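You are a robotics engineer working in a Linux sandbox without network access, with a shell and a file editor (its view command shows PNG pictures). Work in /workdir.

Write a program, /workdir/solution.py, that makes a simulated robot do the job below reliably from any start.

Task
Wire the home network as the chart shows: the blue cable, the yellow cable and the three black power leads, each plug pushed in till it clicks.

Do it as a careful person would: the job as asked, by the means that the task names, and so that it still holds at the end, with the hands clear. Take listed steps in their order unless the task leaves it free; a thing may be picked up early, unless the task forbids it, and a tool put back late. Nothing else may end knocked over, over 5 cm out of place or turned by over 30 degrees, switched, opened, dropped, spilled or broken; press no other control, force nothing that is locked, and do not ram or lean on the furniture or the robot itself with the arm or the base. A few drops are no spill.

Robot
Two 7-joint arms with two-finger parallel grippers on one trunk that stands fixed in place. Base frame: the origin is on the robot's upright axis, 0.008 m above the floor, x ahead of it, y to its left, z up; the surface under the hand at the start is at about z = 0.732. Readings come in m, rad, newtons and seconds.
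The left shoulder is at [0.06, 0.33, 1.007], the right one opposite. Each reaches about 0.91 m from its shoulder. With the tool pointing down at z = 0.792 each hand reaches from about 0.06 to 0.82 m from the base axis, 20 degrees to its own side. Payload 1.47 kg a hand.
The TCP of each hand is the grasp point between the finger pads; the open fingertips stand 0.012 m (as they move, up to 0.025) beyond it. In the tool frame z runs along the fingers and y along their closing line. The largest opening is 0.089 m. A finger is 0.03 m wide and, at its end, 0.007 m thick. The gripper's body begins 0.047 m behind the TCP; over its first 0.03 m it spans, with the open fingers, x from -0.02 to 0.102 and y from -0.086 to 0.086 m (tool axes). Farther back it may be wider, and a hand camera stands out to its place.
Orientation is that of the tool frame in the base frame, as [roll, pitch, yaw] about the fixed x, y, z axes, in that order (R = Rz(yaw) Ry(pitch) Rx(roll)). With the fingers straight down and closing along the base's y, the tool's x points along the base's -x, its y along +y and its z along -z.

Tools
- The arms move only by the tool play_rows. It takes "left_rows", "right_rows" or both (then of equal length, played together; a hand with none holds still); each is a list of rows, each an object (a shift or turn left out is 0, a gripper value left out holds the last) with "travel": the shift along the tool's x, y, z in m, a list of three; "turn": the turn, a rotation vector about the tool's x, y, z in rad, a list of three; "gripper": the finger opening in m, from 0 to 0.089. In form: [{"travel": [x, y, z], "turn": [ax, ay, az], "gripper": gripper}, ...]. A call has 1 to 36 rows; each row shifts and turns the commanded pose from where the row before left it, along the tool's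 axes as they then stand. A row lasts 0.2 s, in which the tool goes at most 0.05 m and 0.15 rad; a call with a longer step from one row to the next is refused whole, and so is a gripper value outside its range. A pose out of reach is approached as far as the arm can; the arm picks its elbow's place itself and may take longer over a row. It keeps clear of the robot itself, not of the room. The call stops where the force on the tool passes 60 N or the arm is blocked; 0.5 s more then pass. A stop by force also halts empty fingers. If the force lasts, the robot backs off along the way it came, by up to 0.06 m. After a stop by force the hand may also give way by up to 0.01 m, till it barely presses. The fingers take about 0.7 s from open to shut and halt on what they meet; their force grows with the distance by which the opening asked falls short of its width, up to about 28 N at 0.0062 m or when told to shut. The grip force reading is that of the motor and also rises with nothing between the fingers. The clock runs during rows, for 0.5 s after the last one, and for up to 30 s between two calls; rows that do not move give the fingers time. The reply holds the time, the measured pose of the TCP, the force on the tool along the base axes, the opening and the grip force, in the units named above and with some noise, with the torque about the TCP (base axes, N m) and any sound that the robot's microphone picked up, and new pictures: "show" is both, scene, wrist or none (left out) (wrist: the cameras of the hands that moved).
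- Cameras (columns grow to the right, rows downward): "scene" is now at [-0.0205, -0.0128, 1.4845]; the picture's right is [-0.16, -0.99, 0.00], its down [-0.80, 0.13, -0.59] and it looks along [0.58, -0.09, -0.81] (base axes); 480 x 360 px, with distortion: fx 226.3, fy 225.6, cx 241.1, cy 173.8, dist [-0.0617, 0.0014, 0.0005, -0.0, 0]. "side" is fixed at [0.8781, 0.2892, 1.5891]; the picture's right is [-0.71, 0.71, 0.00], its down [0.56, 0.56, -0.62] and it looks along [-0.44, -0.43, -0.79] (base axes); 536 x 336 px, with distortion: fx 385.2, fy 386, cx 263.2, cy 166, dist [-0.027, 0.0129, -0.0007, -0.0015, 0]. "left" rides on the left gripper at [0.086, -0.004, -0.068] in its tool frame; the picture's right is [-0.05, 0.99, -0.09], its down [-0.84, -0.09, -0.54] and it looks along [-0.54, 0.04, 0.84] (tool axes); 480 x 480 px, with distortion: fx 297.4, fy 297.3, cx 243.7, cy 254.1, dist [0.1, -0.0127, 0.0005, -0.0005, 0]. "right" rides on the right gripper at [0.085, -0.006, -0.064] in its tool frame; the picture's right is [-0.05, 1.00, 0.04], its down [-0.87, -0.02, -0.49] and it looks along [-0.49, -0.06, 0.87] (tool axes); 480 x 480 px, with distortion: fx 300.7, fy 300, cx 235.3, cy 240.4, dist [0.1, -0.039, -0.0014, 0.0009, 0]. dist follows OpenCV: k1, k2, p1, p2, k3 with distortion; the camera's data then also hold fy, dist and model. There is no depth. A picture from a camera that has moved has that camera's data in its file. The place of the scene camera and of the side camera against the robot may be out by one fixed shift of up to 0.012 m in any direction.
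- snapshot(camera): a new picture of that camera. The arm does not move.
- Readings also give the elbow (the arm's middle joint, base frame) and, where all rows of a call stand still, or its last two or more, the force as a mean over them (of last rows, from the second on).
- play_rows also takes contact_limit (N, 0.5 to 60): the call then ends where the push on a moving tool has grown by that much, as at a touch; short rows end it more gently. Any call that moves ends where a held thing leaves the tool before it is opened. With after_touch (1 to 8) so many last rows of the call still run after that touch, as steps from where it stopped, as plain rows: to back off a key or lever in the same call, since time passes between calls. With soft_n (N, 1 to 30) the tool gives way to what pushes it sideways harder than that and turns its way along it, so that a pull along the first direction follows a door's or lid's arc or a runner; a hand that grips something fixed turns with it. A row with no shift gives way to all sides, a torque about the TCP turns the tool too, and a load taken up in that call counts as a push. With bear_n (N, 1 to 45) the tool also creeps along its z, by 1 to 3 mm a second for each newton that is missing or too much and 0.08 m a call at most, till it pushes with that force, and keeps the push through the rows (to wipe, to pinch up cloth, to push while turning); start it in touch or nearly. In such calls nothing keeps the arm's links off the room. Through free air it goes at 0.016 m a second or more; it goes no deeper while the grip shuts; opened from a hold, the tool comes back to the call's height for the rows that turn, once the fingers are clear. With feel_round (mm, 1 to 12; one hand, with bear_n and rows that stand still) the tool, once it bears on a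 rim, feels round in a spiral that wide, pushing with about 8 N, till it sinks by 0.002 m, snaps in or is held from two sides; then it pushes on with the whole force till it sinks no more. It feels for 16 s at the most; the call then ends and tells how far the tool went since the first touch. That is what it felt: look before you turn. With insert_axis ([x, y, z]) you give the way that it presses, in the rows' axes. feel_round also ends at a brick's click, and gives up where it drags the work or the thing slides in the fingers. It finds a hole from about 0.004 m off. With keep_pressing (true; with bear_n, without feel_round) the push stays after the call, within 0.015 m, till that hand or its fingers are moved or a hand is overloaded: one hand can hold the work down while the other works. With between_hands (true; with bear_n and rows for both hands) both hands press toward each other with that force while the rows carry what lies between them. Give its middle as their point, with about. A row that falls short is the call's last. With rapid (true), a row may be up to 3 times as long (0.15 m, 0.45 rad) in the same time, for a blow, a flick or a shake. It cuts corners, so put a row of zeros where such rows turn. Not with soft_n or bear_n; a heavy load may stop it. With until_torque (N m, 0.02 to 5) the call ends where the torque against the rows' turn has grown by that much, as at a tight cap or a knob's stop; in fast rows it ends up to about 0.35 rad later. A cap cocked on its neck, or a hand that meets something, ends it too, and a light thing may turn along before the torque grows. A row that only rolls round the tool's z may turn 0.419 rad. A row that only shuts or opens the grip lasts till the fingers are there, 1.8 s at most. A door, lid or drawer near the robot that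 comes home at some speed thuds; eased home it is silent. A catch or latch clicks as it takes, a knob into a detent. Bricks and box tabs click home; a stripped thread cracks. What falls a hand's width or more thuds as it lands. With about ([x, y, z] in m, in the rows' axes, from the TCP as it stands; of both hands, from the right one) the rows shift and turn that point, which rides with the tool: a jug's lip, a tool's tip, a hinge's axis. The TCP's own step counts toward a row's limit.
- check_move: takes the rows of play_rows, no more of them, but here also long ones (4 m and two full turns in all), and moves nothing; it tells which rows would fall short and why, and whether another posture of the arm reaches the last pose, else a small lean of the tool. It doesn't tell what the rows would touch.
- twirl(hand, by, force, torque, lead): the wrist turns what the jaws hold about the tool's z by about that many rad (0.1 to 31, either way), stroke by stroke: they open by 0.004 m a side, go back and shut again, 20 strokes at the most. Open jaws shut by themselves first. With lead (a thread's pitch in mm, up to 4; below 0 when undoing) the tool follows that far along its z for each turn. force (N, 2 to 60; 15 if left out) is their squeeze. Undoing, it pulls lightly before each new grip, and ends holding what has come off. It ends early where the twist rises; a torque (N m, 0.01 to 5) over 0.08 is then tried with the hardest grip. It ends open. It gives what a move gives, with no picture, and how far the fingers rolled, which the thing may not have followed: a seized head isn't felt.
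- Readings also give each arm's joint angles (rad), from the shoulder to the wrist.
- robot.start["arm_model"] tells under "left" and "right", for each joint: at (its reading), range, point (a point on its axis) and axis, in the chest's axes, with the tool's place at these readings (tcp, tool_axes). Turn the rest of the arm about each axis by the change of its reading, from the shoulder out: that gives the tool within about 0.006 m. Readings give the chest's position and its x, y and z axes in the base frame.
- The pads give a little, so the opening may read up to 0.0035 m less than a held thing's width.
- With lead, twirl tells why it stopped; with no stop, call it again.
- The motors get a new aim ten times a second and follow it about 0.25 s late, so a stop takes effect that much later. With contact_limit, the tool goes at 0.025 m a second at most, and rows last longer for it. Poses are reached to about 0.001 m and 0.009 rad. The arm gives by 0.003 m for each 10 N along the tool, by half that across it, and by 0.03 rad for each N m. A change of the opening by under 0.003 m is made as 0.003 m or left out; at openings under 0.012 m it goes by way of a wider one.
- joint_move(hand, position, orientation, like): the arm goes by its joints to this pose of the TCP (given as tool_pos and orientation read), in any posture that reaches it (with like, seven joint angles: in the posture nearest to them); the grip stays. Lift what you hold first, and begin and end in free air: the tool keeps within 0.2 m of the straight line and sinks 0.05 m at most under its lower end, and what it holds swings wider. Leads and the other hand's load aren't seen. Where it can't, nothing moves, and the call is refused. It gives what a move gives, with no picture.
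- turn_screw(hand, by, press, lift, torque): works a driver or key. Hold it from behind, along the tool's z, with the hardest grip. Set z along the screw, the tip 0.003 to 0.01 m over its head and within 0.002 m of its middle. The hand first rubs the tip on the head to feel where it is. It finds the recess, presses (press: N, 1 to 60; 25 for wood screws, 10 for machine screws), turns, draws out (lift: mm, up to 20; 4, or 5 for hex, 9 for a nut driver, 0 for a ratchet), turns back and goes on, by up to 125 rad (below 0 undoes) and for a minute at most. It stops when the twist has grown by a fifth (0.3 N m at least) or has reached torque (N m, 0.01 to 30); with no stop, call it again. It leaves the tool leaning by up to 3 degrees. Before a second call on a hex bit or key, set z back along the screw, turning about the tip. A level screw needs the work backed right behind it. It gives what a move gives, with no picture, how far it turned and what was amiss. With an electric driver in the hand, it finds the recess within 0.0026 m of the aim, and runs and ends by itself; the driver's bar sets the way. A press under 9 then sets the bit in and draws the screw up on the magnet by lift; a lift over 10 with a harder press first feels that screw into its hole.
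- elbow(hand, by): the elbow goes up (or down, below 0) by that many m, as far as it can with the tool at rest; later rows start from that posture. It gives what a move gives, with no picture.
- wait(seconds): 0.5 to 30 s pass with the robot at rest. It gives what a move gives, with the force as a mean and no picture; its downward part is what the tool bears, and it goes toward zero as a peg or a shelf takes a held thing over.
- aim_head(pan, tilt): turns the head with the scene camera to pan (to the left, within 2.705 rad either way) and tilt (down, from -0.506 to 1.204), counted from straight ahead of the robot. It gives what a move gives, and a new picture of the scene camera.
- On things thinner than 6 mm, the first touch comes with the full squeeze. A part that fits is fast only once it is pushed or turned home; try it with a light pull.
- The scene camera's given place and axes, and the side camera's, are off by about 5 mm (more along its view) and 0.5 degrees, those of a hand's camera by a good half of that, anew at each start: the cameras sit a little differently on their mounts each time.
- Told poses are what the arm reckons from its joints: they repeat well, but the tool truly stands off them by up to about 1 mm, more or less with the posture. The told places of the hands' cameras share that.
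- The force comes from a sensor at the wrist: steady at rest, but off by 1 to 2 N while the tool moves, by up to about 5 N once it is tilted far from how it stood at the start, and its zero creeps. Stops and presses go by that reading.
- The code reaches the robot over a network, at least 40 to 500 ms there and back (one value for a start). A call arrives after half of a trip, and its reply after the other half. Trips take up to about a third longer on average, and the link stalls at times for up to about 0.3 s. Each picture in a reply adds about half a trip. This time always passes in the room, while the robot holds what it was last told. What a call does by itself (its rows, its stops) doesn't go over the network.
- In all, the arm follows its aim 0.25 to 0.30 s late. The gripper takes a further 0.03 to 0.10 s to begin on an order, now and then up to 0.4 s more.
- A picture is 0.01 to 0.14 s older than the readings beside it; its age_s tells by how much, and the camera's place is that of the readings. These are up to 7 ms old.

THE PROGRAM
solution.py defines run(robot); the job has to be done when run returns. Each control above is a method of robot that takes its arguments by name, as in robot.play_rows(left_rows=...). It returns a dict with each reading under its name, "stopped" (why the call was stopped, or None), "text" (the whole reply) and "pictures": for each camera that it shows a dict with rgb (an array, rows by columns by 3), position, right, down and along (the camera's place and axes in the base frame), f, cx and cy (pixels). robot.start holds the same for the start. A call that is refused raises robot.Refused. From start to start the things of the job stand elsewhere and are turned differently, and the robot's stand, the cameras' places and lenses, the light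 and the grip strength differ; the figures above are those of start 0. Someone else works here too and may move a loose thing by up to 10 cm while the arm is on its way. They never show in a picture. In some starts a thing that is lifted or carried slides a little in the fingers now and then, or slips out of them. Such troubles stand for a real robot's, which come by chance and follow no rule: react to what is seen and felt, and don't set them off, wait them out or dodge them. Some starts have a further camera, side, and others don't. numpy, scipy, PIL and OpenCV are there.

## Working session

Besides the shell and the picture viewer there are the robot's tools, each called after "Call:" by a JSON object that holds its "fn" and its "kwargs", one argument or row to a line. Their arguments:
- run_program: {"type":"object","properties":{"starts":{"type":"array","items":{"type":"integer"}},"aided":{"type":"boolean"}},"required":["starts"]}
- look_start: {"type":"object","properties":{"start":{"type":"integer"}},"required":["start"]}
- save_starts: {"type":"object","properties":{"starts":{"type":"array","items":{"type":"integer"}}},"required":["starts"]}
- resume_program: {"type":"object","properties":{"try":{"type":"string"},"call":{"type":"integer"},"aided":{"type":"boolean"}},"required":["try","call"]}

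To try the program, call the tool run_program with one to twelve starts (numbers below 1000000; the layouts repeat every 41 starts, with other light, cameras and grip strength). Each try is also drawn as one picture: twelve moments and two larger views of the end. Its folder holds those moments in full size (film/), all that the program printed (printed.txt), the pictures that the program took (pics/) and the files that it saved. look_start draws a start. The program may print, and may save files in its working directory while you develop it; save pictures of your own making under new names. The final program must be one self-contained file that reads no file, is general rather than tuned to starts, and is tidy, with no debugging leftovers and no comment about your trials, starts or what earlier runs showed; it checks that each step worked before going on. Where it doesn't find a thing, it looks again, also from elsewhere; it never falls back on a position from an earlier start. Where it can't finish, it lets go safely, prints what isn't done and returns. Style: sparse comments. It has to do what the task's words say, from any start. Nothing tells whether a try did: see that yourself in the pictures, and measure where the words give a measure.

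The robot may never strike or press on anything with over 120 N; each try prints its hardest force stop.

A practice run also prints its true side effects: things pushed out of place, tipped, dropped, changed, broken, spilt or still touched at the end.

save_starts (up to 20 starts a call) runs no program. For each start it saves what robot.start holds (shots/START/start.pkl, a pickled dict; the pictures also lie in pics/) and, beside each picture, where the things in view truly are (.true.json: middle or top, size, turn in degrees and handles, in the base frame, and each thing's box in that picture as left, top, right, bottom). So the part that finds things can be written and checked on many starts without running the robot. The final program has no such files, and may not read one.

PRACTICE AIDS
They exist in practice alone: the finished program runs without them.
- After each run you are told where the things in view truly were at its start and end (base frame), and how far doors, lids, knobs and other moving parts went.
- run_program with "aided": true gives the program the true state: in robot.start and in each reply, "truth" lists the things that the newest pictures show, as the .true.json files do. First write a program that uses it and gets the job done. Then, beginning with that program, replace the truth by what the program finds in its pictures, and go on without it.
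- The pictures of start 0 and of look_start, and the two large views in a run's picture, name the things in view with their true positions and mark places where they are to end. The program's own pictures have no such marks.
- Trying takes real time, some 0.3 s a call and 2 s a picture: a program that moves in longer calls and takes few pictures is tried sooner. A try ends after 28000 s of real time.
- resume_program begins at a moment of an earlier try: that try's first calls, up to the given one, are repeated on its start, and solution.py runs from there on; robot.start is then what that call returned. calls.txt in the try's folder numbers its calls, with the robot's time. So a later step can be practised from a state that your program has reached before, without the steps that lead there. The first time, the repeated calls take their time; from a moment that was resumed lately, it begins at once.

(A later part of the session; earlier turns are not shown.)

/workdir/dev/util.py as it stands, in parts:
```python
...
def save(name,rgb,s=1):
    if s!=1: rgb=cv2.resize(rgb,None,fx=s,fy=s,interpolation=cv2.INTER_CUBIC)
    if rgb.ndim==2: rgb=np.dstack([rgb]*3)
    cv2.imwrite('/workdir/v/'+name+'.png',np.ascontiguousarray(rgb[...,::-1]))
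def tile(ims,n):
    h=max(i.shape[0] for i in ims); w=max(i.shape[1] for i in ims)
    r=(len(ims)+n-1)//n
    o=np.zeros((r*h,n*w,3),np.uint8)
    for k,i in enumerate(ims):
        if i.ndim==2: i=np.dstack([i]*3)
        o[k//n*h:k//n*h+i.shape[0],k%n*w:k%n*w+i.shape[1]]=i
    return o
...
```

```bash
cd /workdir/runs; for d in 031_*; do echo "$d: $(cat $d/printed.txt | tr '\n' '|' | cut -c1-300)"; done; cat ../dev/pp.py; ls 031_start806/pics | grep png | tail -8;  ls 031_start1100/pics | grep png | tail -8; tail -3 031_start806/calls.txt | cut -c1-300
```

```text
031_start1016: 
031_start1100: 
031_start1142: 
031_start1184: 
031_start722: 
031_start764: 
031_start806: 
031_start848: 
031_start890: 
031_start932: 
031_start974: 
# pp.py RUN name...
import sys; from util import *
from PIL import Image
ims=[lab(np.array(Image.open('/workdir/runs/%s/pics/%s.png'%(sys.argv[1],a)).convert('RGB')),a) for a in sys.argv[2:]]
save('a',tile(ims,min(3,len(ims))),0.85)
395_left.png
395_right.png
396_left.png
396_right.png
397_left.png
397_right.png
399_left.png
399_right.png
462_left.png
462_right.png
463_left.png
463_right.png
464_left.png
464_right.png
465_left.png
465_right.png
348 872.7 s play_rows
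349 874.6 s joint_move
350 877.6 s play_rows
```

View /workdir/runs/031_start806/film.png

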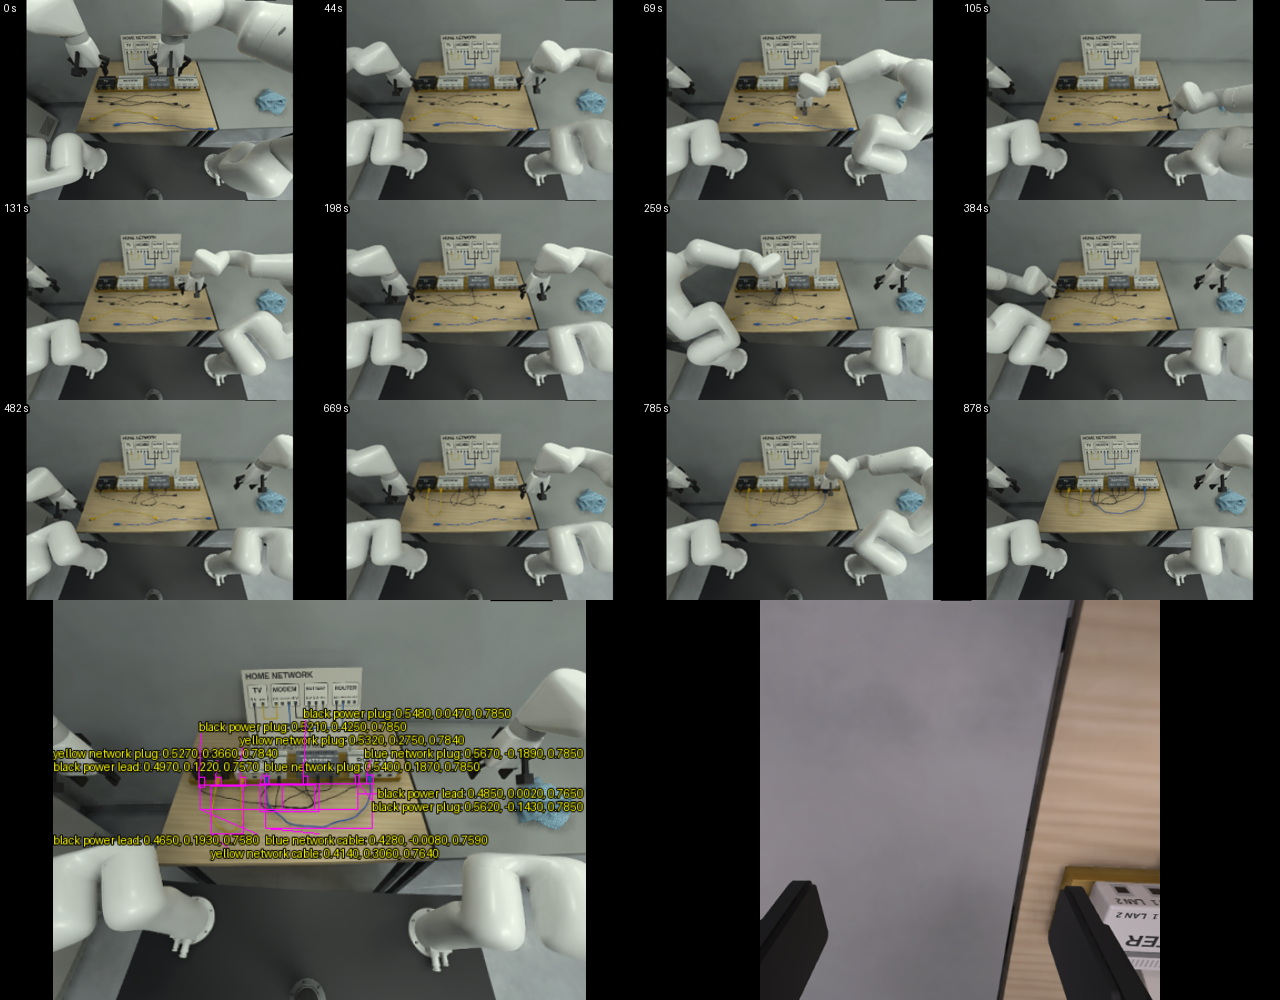

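```bash
cd /workdir/dev; cat > pq.py <<'E'
# pq.py RUN... : the two inner views of the last survey
import sys, glob; from util import *
from PIL import Image
ims=[]
for r in sys.argv[1:]:
    for h in ('left','right'):
        f=sorted(glob.glob('/workdir/runs/%s/pics/*_%s.png'%(r,h)),key=lambda s:int(s.split('/')[-1].split('_')[0]))[-2]
        ims.append(lab(np.ascontiguousarray(np.array(Image.open(f).convert('RGB'))[::-1,::-1]),r[-6:]+' '+f.split('/')[-1]))
save('a',tile(ims,2),1.2)
E
python3 pq.py 031_start806 031_start1100
```

```text
(no output)
```

View /workdir/v/a.png

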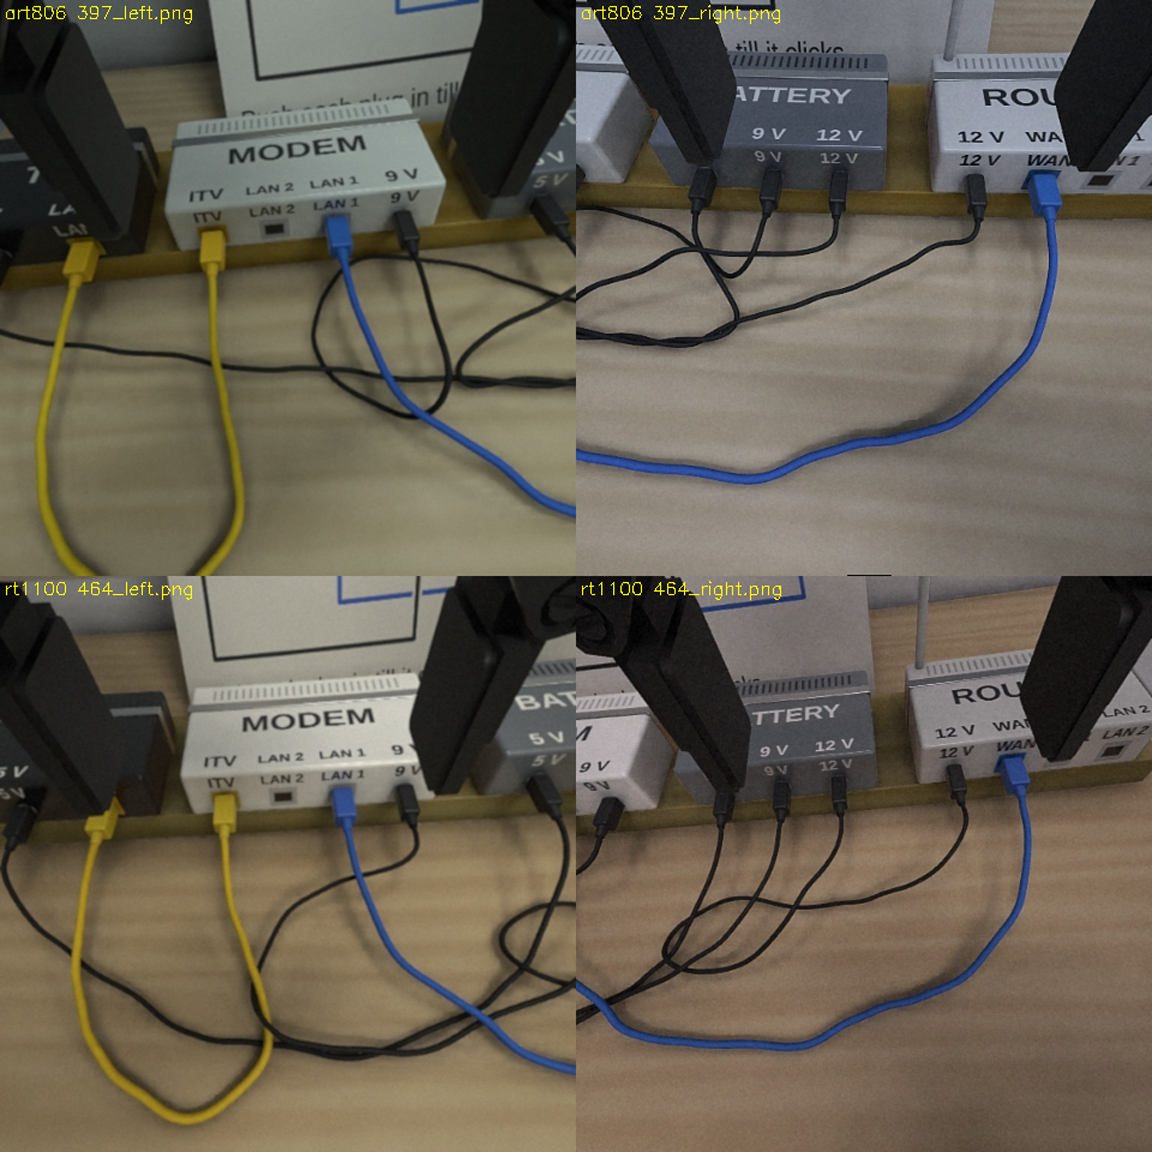

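Call:
{"fn": "run_program", "kwargs": {
  "starts": [1226,1268,1310,1352,1354,1397,1440,1483,1527,1570,1613,1656]
}}

```text
start 1226: the program ran to its end; ended at 988 s after 417 calls; force stops 0; side effects: none; picture: runs/032_start1226/film.png
truly, at the start (base frame, m): blue network cable middle [0.38, -0.026, 0.749]; blue network plug middle [0.398, 0.277, 0.752], turned -3.0 degrees; blue network plug middle [0.362, -0.328, 0.752], turned 177.0 degrees; yellow network cable middle [0.545, 0.089, 0.75]; yellow network plug middle [0.615, 0.292, 0.752], turned -3.0 degrees; yellow network plug middle [0.427, -0.098, 0.753], turned 149.0 degrees; black power lead middle [0.467, -0.122, 0.749]; black power plug middle [0.503, 0.157, 0.752], turned -6.0 degrees; black power plug middle [0.438, -0.401, 0.752], turned 172.0 degrees; black power lead middle [0.489, 0.013, 0.748]; black power plug middle [0.466, 0.292, 0.752], turned 3.0 degrees; black power plug middle [0.508, -0.266, 0.752], turned -178.0 degrees; black power lead middle [0.619, -0.032, 0.748]; black power plug middle [0.656, 0.24, 0.752], turned -12.0 degrees; black power plug middle [0.581, -0.301, 0.752], turned 145.0 degrees
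truly, at the end (base frame, m): blue network cable middle [0.512, -0.12, 0.764]; blue network plug middle [0.645, 0.066, 0.79], turned -92.0 degrees; blue network plug middle [0.632, -0.311, 0.79], turned -92.0 degrees; yellow network cable middle [0.533, 0.196, 0.769]; yellow network plug middle [0.651, 0.245, 0.79], turned -93.0 degrees; yellow network plug middle [0.648, 0.153, 0.79], turned -92.0 degrees; black power lead middle [0.525, -0.151, 0.764]; black power plug middle [0.634, -0.169, 0.79], turned -94.0 degrees; black power plug middle [0.632, -0.265, 0.79], turned -92.0 degrees; black power lead middle [0.559, 0.119, 0.761]; black power plug middle [0.651, 0.305, 0.79], turned -92.0 degrees; black power plug middle [0.638, -0.074, 0.79], turned -91.0 degrees; black power lead middle [0.578, -0.036, 0.767]; black power plug middle [0.641, 0.02, 0.79], turned -93.0 degrees; black power plug middle [0.637, -0.122, 0.79], turned -92.0 degrees

start 1268: the program ran to its end; ended at 830 s after 377 calls; force stops 0; side effects: none; picture: runs/032_start1268/film.png
truly, at the start (base frame, m): blue network cable middle [0.359, 0.026, 0.746]; blue network plug middle [0.438, 0.307, 0.748], turned -25.0 degrees; blue network plug middle [0.382, -0.27, 0.749], turned -171.0 degrees; yellow network cable middle [0.446, -0.112, 0.745]; yellow network plug middle [0.434, 0.106, 0.748], turned -7.0 degrees; yellow network plug middle [0.527, -0.314, 0.749], turned -150.0 degrees; black power lead middle [0.351, -0.077, 0.744]; black power plug middle [0.412, 0.186, 0.748], turned -25.0 degrees; black power plug middle [0.372, -0.338, 0.748], turned -143.0 degrees; black power lead middle [0.498, 0.062, 0.744]; black power plug middle [0.467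, 0.293, 0.748], turned 38.0 degrees; black power plug middle [0.51, -0.201, 0.748], turned 176.0 degrees; black power lead middle [0.519, -0.156, 0.744]; black power plug middle [0.511, 0.102, 0.748], turned -20.0 degrees; black power plug middle [0.508, -0.416, 0.748], turned -177.0 degrees; wiring chart middle [0.838, -0.146, 0.88], turned -95.0 degrees
truly, at the end (base frame, m): blue network cable middle [0.437, -0.135, 0.76]; blue network plug middle [0.575, 0.043, 0.786], turned -94.0 degrees; blue network plug middle [0.549, -0.333, 0.786], turned -94.0 degrees; yellow network cable middle [0.468, 0.181, 0.764]; yellow network plug middle [0.587, 0.222, 0.786], turned -95.0 degrees; yellow network plug middle [0.581, 0.131, 0.786], turned -93.0 degrees; black power lead middle [0.499, 0.016, 0.769]; black power plug middle [0.57, -0.002, 0.786], turned -96.0 degrees; black power plug middle [0.56, -0.144, 0.786], turned -94.0 degrees; black power lead middle [0.477, 0.086, 0.758]; black power plug middle [0.59, 0.282, 0.786], turned -94.0 degrees; black power plug middle [0.563, -0.096, 0.786], turned -93.0 degrees; black power lead middle [0.458, -0.187, 0.784]; black power plug middle [0.556, -0.192, 0.786], turned -93.0 degrees

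start 1310: the program ran to its end; ended at 888 s after 338 calls; force stops 0; side effects: none; picture: runs/032_start1310/film.png
truly, at the start (base frame, m): blue network cable middle [0.44, 0.004, 0.744]; blue network plug middle [0.388, 0.298, 0.748], turned 26.0 degrees; blue network plug middle [0.456, -0.297, 0.748], turned -172.0 degrees; yellow network cable middle [0.484, -0.004, 0.744]; yellow network plug middle [0.45, 0.216, 0.748], turned 9.0 degrees; yellow network plug middle [0.511, -0.226, 0.748], turned -174.0 degrees; black power lead middle [0.534, -0.121, 0.743]; black power plug middle [0.496, 0.158, 0.747], turned 8.0 degrees; black power plug middle [0.573, -0.399, 0.747], turned -172.0 degrees; black power lead middle [0.639, -0.041, 0.743]; black power plug middle [0.639, 0.224, 0.747], turned 14.0 degrees; black power plug middle [0.687, -0.303, 0.747], turned -169.0 degrees; black power lead middle [0.568, -0.032, 0.743]; black power plug middle [0.558, 0.227, 0.747], turned -48.0 degrees; black power plug middle [0.591, -0.295, 0.747], turned 140.0 degrees
truly, at the end (base frame, m): blue network cable middle [0.551, -0.155, 0.761]; blue network plug middle [0.671, 0.037, 0.785], turned -88.0 degrees; blue network plug middle [0.684, -0.34, 0.785], turned -88.0 degrees; yellow network cable middle [0.551, 0.16, 0.764]; yellow network plug middle [0.665, 0.216, 0.785], turned -89.0 degrees; yellow network plug middle [0.668, 0.125, 0.785], turned -88.0 degrees; black power lead middle [0.551, -0.209, 0.758]; black power plug middle [0.677, -0.199, 0.785], turned -89.0 degrees; black power plug middle [0.68, -0.294, 0.785], turned -88.0 degrees; black power lead middle [0.601, -0.092, 0.757]; black power plug middle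 [0.671, -0.009, 0.785], turned -89.0 degrees; black power plug middle [0.675, -0.151, 0.785], turned -88.0 degrees; black power lead middle [0.586, 0.06, 0.756]; black power plug middle [0.661, 0.276, 0.785], turned -88.0 degrees; black power plug middle [0.674, -0.103, 0.785], turned -88.0 degrees

start 1352: the program ran to its end; ended at 2335 s after 1054 calls; force stops 0; side effects: net lead yellow a on the floor; net lead yellow b on the floor; picture: runs/032_start1352/film.png
truly, at the start (base frame, m): blue network cable middle [0.329, -0.107, 0.753]; blue network plug middle [0.272, 0.189, 0.755], turned 18.0 degrees; blue network plug middle [0.323, -0.406, 0.755], turned 166.0 degrees; yellow network cable middle [0.303, 0.092, 0.755]; yellow network plug middle [0.308, 0.278, 0.76], turned 39.0 degrees; yellow network plug middle [0.257, -0.122, 0.755], turned 170.0 degrees; black power lead middle [0.333, 0.017, 0.752]; black power plug middle [0.402, 0.289, 0.754], turned -12.0 degrees; black power plug middle [0.259, -0.252, 0.754], turned 153.0 degrees; black power lead middle [0.352, 0.096, 0.751]; black power plug middle [0.376, 0.373, 0.754], turned 2.0 degrees; black power plug middle [0.402, -0.173, 0.754], turned -156.0 degrees; black power lead middle [0.48, -0.028, 0.751]; black power plug middle [0.52, 0.243, 0.754], turned -11.0 degrees; black power plug middle [0.489, -0.277, 0.754], turned -137.0 degrees; wiring chart middle [0.798, -0.115, 0.89], turned -92.0 degrees
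truly, at the end (base frame, m): blue network cable middle [0.423, -0.134, 0.765]; blue network plug middle [0.545, 0.045, 0.792], turned -95.0 degrees; blue network plug middle [0.512, -0.331, 0.792], turned -95.0 degrees; yellow network cable middle [0.281, 0.256, 0.019]; yellow network plug middle [0.158, 0.367, 0.017], turned 171.0 degrees; yellow network plug middle [0.491, 0.243, 0.016], turned 98.0 degrees; black power lead middle [0.395, -0.058, 0.766]; black power plug middle [0.527, -0.142, 0.792], turned -95.0 degrees; black power lead middle [0.464, 0.065, 0.768]; black power plug middle [0.566, 0.283, 0.792], turned -94.0 degrees; black power plug middle [0.531, -0.094, 0.792], turned -95.0 degrees; black power lead middle [0.406, -0.209, 0.764]; black power plug middle [0.523, -0.189, 0.792], turned -97.0 degrees; black power plug middle [0.514, -0.285, 0.792], turned -95.0 degrees
Not done: a yellow plug is not plugged in
Not done: a yellow plug is not plugged in

start 1354: the program ran to its end; ended at 1096 s after 461 calls; force stops 0; side effects: none; picture: runs/032_start1354/film.png
truly, at the start (base frame, m): blue network cable middle [0.402, -0.123, 0.751]; blue network plug middle [0.524, 0.118, 0.816], turned -50.0 degrees; blue network plug middle [0.25, -0.356, 0.74], turned 115.0 degrees; yellow network cable middle [0.261, 0.008, 0.737]; yellow network plug middle [0.287, 0.224, 0.74], turned -28.0 degrees; yellow network plug middle [0.3, -0.209, 0.74], turned -161.0 degrees; black power lead middle [0.384, -0.197, 0.736]; black power plug middle [0.459, 0.073, 0.739], turned -9.0 degrees; black power plug middle [0.314, -0.465, 0.739], turned -179.0 degrees; black power lead middle [0.343, -0.022, 0.736]; black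 power plug middle [0.37, 0.235, 0.739], turned 3.0 degrees; black power plug middle [0.33, -0.251, 0.739], turned 109.0 degrees; black power lead middle [0.472, -0.086, 0.736]; black power plug middle [0.431, 0.168, 0.739], turned 57.0 degrees; black power plug middle [0.46, -0.345, 0.739], turned 134.0 degrees
truly, at the end (base frame, m): blue network cable middle [0.368, -0.204, 0.751]; blue network plug middle [0.49, -0.01, 0.777], turned -89.0 degrees; blue network plug middle [0.497, -0.386, 0.777], turned -90.0 degrees; yellow network cable middle [0.372, 0.111, 0.757]; yellow network plug middle [0.487, 0.169, 0.777], turned -89.0 degrees; yellow network plug middle [0.488, 0.078, 0.777], turned -87.0 degrees; black power lead middle [0.379, -0.24, 0.752]; black power plug middle [0.492, -0.245, 0.777], turned -90.0 degrees; black power plug middle [0.494, -0.341, 0.777], turned -89.0 degrees; black power lead middle [0.393, 0.008, 0.751]; black power plug middle [0.484, 0.229, 0.777], turned -87.0 degrees; black power plug middle [0.491, -0.15, 0.777], turned -89.0 degrees; black power lead middle [0.43, -0.118, 0.748]; black power plug middle [0.489, -0.056, 0.777], turned -89.0 degrees; black power plug middle [0.492, -0.198, 0.778], turned -88.0 degrees

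start 1397: the program ran to its end; ended at 995 s after 441 calls; force stops 0; side effects: none; picture: runs/032_start1397/film.png
truly, at the start (base frame, m): blue network cable middle [0.312, -0.011, 0.754]; blue network plug middle [0.316, 0.288, 0.756], turned 5.0 degrees; blue network plug middle [0.263, -0.306, 0.756], turned 167.0 degrees; yellow network cable middle [0.299, -0.1, 0.754]; yellow network plug middle [0.252, 0.113, 0.756], turned 22.0 degrees; yellow network plug middle [0.327, -0.318, 0.756], turned -168.0 degrees; black power lead middle [0.387, -0.227, 0.752]; black power plug middle [0.373, 0.04, 0.755], turned -2.0 degrees; black power plug middle [0.429, -0.454, 0.755], turned -111.0 degrees; black power lead middle [0.462, -0.189, 0.752]; black power plug middle [0.4, 0.071, 0.755], turned 40.0 degrees; black power plug middle [0.49, -0.454, 0.755], turned -137.0 degrees; black power lead middle [0.491, -0.042, 0.752]; black power plug middle [0.519, 0.232, 0.755], turned 5.0 degrees; black power plug middle [0.524, -0.316, 0.755], turned -175.0 degrees; wiring chart middle [0.768, -0.001, 0.874], turned -89.0 degrees
truly, at the end (base frame, m): blue network cable middle [0.403, -0.201, 0.769]; blue network plug middle [0.527, -0.01, 0.793], turned -90.0 degrees; blue network plug middle [0.529, -0.387, 0.793], turned -91.0 degrees; yellow network cable middle [0.412, 0.111, 0.772]; yellow network plug middle [0.526, 0.169, 0.793], turned -90.0 degrees; yellow network plug middle [0.526, 0.078, 0.793], turned -88.0 degrees; black power lead middle [0.392, -0.286, 0.765]; black power plug middle [0.527, -0.246, 0.793], turned -90.0 degrees; black power plug middle [0.527, -0.341, 0.793], turned -89.0 degrees; black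 power lead middle [0.385, -0.139, 0.764]; black power plug middle [0.525, -0.056, 0.793], turned -90.0 degrees; black power plug middle [0.526, -0.198, 0.793], turned -89.0 degrees; black power lead middle [0.417, 0.037, 0.765]; black power plug middle [0.524, 0.229, 0.793], turned -89.0 degrees; black power plug middle [0.526, -0.15, 0.793], turned -90.0 degrees

start 1440: the program ran to its end; ended at 892 s after 354 calls; force stops 0; side effects: none; picture: runs/032_start1440/film.png
truly, at the start (base frame, m): blue network cable middle [0.3, 0.045, 0.739]; blue network plug middle [0.252, 0.34, 0.743], turned 14.0 degrees; blue network plug middle [0.341, -0.248, 0.743], turned -157.0 degrees; yellow network cable middle [0.335, 0.015, 0.739]; yellow network plug middle [0.317, 0.235, 0.743], turned -6.0 degrees; yellow network plug middle [0.373, -0.203, 0.743], turned -161.0 degrees; black power lead middle [0.432, 0.081, 0.739]; black power plug middle [0.366, 0.336, 0.742], turned -13.0 degrees; black power plug middle [0.553, -0.164, 0.742], turned -178.0 degrees; black power lead middle [0.416, 0.069, 0.739]; black power plug middle [0.495, 0.314, 0.742], turned 4.0 degrees; black power plug middle [0.402, -0.162, 0.742], turned -125.0 degrees; black power lead middle [0.477, -0.008, 0.738]; black power plug middle [0.418, 0.267, 0.742], turned 12.0 degrees; black power plug middle [0.536, -0.283, 0.742], turned -168.0 degrees; wiring chart middle [0.799, -0.055, 0.861], turned -83.0 degrees
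truly, at the end (base frame, m): blue network cable middle [0.428, -0.09, 0.755]; blue network plug middle [0.53, 0.11, 0.78], turned -83.0 degrees; blue network plug middle [0.575, -0.264, 0.78], turned -83.0 degrees; yellow network cable middle [0.4, 0.217, 0.759]; yellow network plug middle [0.508, 0.288, 0.78], turned -83.0 degrees; yellow network plug middle [0.519, 0.198, 0.78], turned -83.0 degrees; black power lead middle [0.438, 0.03, 0.756]; black power plug middle [0.533, 0.065, 0.78], turned -84.0 degrees; black power plug middle [0.55, -0.076, 0.78], turned -2.0 degrees; black power lead middle [0.42, 0.137, 0.752]; black power plug middle [0.499, 0.347, 0.78], turned -83.0 degrees; black power plug middle [0.545, -0.029, 0.78], turned -83.0 degrees; black power lead middle [0.479, -0.097, 0.757]; black power plug middle [0.556, -0.124, 0.78], turned -83.0 degrees; black power plug middle [0.568, -0.218, 0.78], turned 97.0 degrees

start 1483: the program ran to its end; ended at 891 s after 405 calls; force stops 0; side effects: none; picture: runs/032_start1483/film.png
truly, at the start (base frame, m): blue network cable middle [0.32, -0.029, 0.749]; blue network plug middle [0.291, 0.273, 0.753], turned 8.0 degrees; blue network plug middle [0.347, -0.33, 0.752], turned -175.0 degrees; yellow network cable middle [0.379, 0.142, 0.749]; yellow network plug middle [0.335, 0.356, 0.752], turned -10.0 degrees; yellow network plug middle [0.417, -0.077, 0.752], turned -170.0 degrees; black power lead middle [0.323, 0.076, 0.748]; black power plug middle [0.268, 0.352, 0.752], turned 11.0 degrees; black power plug middle [0.379, -0.199, 0.752], turned -169.0 degrees; black power lead middle [0.487, 0.014, 0.748]; black power plug middle [0.504, 0.295, 0.752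], turned -4.0 degrees; black power plug middle [0.468, -0.267, 0.752], turned 176.0 degrees; black power lead middle [0.496, -0.053, 0.749]; black power plug middle [0.537, 0.163, 0.752], turned -60.0 degrees; black power plug middle [0.535, -0.303, 0.752], turned -148.0 degrees
truly, at the end (base frame, m): blue network cable middle [0.454, -0.087, 0.765]; blue network plug middle [0.558, 0.114, 0.79], turned -83.0 degrees; blue network plug middle [0.601, -0.26, 0.79], turned -84.0 degrees; yellow network cable middle [0.451, 0.188, 0.77]; yellow network plug middle [0.537, 0.292, 0.79], turned -84.0 degrees; yellow network plug middle [0.547, 0.201, 0.79], turned -81.0 degrees; black power lead middle [0.463, 0.13, 0.769]; black power plug middle [0.527, 0.352, 0.789], turned -85.0 degrees; black power plug middle [0.572, -0.025, 0.789], turned -84.0 degrees; black power lead middle [0.444, -0.007, 0.76]; black power plug middle [0.561, 0.068, 0.789], turned -83.0 degrees; black power plug middle [0.577, -0.073, 0.79], turned -83.0 degrees; black power lead middle [0.496, -0.1, 0.768]; black power plug middle [0.583, -0.12, 0.79], turned -84.0 degrees; black power plug middle [0.594, -0.215, 0.789], turned -17.0 degrees

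start 1527: the program ran to its end; ended at 1148 s after 454 calls; force stops 0; side effects: none; picture: runs/032_start1527/film.png
truly, at the start (base frame, m): blue network cable middle [0.4, -0.141, 0.735]; blue network plug middle [0.424, 0.159, 0.738], turned -3.0 degrees; blue network plug middle [0.381, -0.442, 0.738], turned -177.0 degrees; yellow network cable middle [0.48, 0.043, 0.736]; yellow network plug middle [0.445, 0.262, 0.738], turned 3.0 degrees; yellow network plug middle [0.537, -0.172, 0.739], turned -167.0 degrees; black power lead middle [0.506, -0.021, 0.734]; black power plug middle [0.587, 0.238, 0.738], turned 12.0 degrees; black power plug middle [0.417, -0.271, 0.738], turned -162.0 degrees; black power lead middle [0.666, -0.138, 0.735]; black power plug middle [0.647, 0.129, 0.738], turned 24.0 degrees; black power plug middle [0.608, -0.4, 0.738], turned 144.0 degrees; black power lead middle [0.617, -0.127, 0.734]; black power plug middle [0.689, 0.145, 0.738], turned -12.0 degrees; black power plug middle [0.532, -0.394, 0.738], turned 159.0 degrees
truly, at the end (base frame, m): blue network cable middle [0.558, -0.146, 0.75]; blue network plug middle [0.684, 0.042, 0.776], turned -90.0 degrees; blue network plug middle [0.685, -0.335, 0.776], turned -90.0 degrees; yellow network cable middle [0.573, 0.157, 0.753]; yellow network plug middle [0.684, 0.221, 0.776], turned -90.0 degrees; yellow network plug middle [0.684, 0.13, 0.776], turned -89.0 degrees; black power lead middle [0.605, 0.1, 0.757]; black power plug middle [0.682, 0.281, 0.776], turned -89.0 degrees; black power plug middle [0.682, -0.097, 0.776], turned -91.0 degrees; black power lead middle [0.618, -0.164, 0.756]; black power plug middle [0.683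, -0.194, 0.776], turned -90.0 degrees; black power plug middle [0.683, -0.289, 0.776], turned -106.0 degrees; black power lead middle [0.613, -0.125, 0.747]; black power plug middle [0.683, -0.146, 0.776], turned -90.0 degrees

start 1570: the program ran to its end; ended at 888 s after 373 calls; force stops 0; side effects: none; picture: runs/032_start1570/film.png
truly, at the start (base frame, m): blue network cable middle [0.288, -0.104, 0.75]; blue network plug middle [0.271, 0.195, 0.753], turned -16.0 degrees; blue network plug middle [0.387, -0.374, 0.753], turned -134.0 degrees; yellow network cable middle [0.386, -0.038, 0.75]; yellow network plug middle [0.35, 0.171, 0.753], turned 16.0 degrees; yellow network plug middle [0.316, -0.234, 0.753], turned 140.0 degrees; black power lead middle [0.44, -0.1, 0.75]; black power plug middle [0.409, 0.126, 0.753], turned -3.0 degrees; black power plug middle [0.433, -0.355, 0.753], turned -172.0 degrees; black power lead middle [0.461, 0.103, 0.749]; black power plug middle [0.361, 0.366, 0.753], turned 21.0 degrees; black power plug middle [0.579, -0.153, 0.753], turned -148.0 degrees; black power lead middle [0.507, 0.009, 0.749]; black power plug middle [0.42, 0.274, 0.753], turned 18.0 degrees; black power plug middle [0.586, -0.257, 0.753], turned -154.0 degrees
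truly, at the end (base frame, m): blue network cable middle [0.447, -0.132, 0.767]; blue network plug middle [0.551, 0.076, 0.79], turned -84.0 degrees; blue network plug middle [0.593, -0.298, 0.79], turned -84.0 degrees; yellow network cable middle [0.422, 0.193, 0.769]; yellow network plug middle [0.531, 0.255, 0.79], turned -84.0 degrees; yellow network plug middle [0.541, 0.164, 0.79], turned -83.0 degrees; black power lead middle [0.454, -0.088, 0.764]; black power plug middle [0.553, 0.031, 0.79], turned -84.0 degrees; black power plug middle [0.586, -0.253, 0.79], turned -84.0 degrees; black power lead middle [0.442, 0.097, 0.763]; black power plug middle [0.522, 0.314, 0.79], turned -83.0 degrees; black power plug middle [0.565, -0.063, 0.79], turned -83.0 degrees; black power lead middle [0.452, -0.112, 0.766]; black power plug middle [0.575, -0.158, 0.79], turned -85.0 degrees; black power plug middle [0.57, -0.111, 0.79], turned -83.0 degrees

start 1613: the program ran to its end; ended at 810 s after 352 calls; force stops 0; side effects: none; picture: runs/032_start1613/film.png
truly, at the start (base frame, m): blue network cable middle [0.344, -0.062, 0.74]; blue network plug middle [0.368, 0.241, 0.743], turned -4.0 degrees; blue network plug middle [0.337, -0.364, 0.743], turned 172.0 degrees; yellow network cable middle [0.45, 0.057, 0.741]; yellow network plug middle [0.509, 0.268, 0.743], turned -5.0 degrees; yellow network plug middle [0.35, -0.141, 0.744], turned 151.0 degrees; black power lead middle [0.417, -0.006, 0.739]; black power plug middle [0.397, 0.259, 0.743], turned 24.0 degrees; black power plug middle [0.404, -0.277, 0.743], turned 154.0 degrees; black power lead middle [0.524, -0.075, 0.739]; black power plug middle [0.572, 0.192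, 0.743], turned -25.0 degrees; black power plug middle [0.552, -0.345, 0.743], turned 179.0 degrees; black power lead middle [0.478, -0.138, 0.74]; black power plug middle [0.573, 0.119, 0.743], turned -9.0 degrees; black power plug middle [0.436, -0.41, 0.743], turned 160.0 degrees
truly, at the end (base frame, m): blue network cable middle [0.434, -0.171, 0.755]; blue network plug middle [0.574, 0.012, 0.78], turned -94.0 degrees; blue network plug middle [0.545, -0.364, 0.781], turned -95.0 degrees; yellow network cable middle [0.468, 0.148, 0.76]; yellow network plug middle [0.588, 0.191, 0.781], turned -95.0 degrees; yellow network plug middle [0.581, 0.1, 0.78], turned -94.0 degrees; black power lead middle [0.472, 0.055, 0.753]; black power plug middle [0.591, 0.25, 0.78], turned -94.0 degrees; black power plug middle [0.562, -0.127, 0.781], turned -95.0 degrees; black power lead middle [0.498, -0.105, 0.757]; black power plug middle [0.558, -0.175, 0.781], turned -94.0 degrees; black power lead middle [0.458, -0.196, 0.759]; black power plug middle [0.547, -0.318, 0.781], turned -42.0 degrees

start 1656: the program ran to its end; ended at 1448 s after 533 calls; force stops 0; side effects: none; picture: runs/032_start1656/film.png
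truly, at the start (base frame, m): blue network cable middle [0.316, 0.104, 0.746]; blue network plug middle [0.338, 0.397, 0.747], turned -19.0 degrees; blue network plug middle [0.344, -0.182, 0.747], turned 144.0 degrees; yellow network cable middle [0.34, 0.115, 0.745]; yellow network plug middle [0.403, 0.323, 0.747], turned -34.0 degrees; yellow network plug middle [0.346, -0.104, 0.747], turned -175.0 degrees; black power lead middle [0.337, 0.038, 0.743]; black power plug middle [0.281, 0.314, 0.746], turned 9.0 degrees; black power plug middle [0.394, -0.237, 0.746], turned -168.0 degrees; black power lead middle [0.493, 0.024, 0.743]; black power plug middle [0.405, 0.282, 0.746], turned 27.0 degrees; black power plug middle [0.539, -0.241, 0.746], turned 176.0 degrees; black power lead middle [0.485, 0.063, 0.743]; black power plug middle [0.47, 0.298, 0.746], turned 43.0 degrees; black power plug middle [0.467, -0.183, 0.746], turned -163.0 degrees
truly, at the end (base frame, m): blue network cable middle [0.425, -0.085, 0.755]; blue network plug middle [0.542, 0.118, 0.785], turned -90.0 degrees; blue network plug middle [0.547, -0.259, 0.784], turned -90.0 degrees; yellow network cable middle [0.467, 0.188, 0.77]; yellow network plug middle [0.54, 0.297, 0.784], turned -88.0 degrees; yellow network plug middle [0.541, 0.206, 0.784], turned -88.0 degrees; black power lead middle [0.461, 0.046, 0.759]; black power plug middle [0.541, 0.072, 0.784], turned -91.0 degrees; black power plug middle [0.543, -0.07, 0.784], turned -89.0 degrees; black power lead middle [0.47, -0.086, 0.764]; black power plug middle [0.543, -0.118, 0.784], turned -90.0 degrees; black power plug middle [0.545, -0.213, 0.784], turned 99.0 degrees; black power lead middle [0.467, 0.133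, 0.758]; black power plug middle [0.538, 0.357, 0.784], turned -88.0 degrees; black power plug middle [0.542, -0.022, 0.784], turned -89.0 degrees
```

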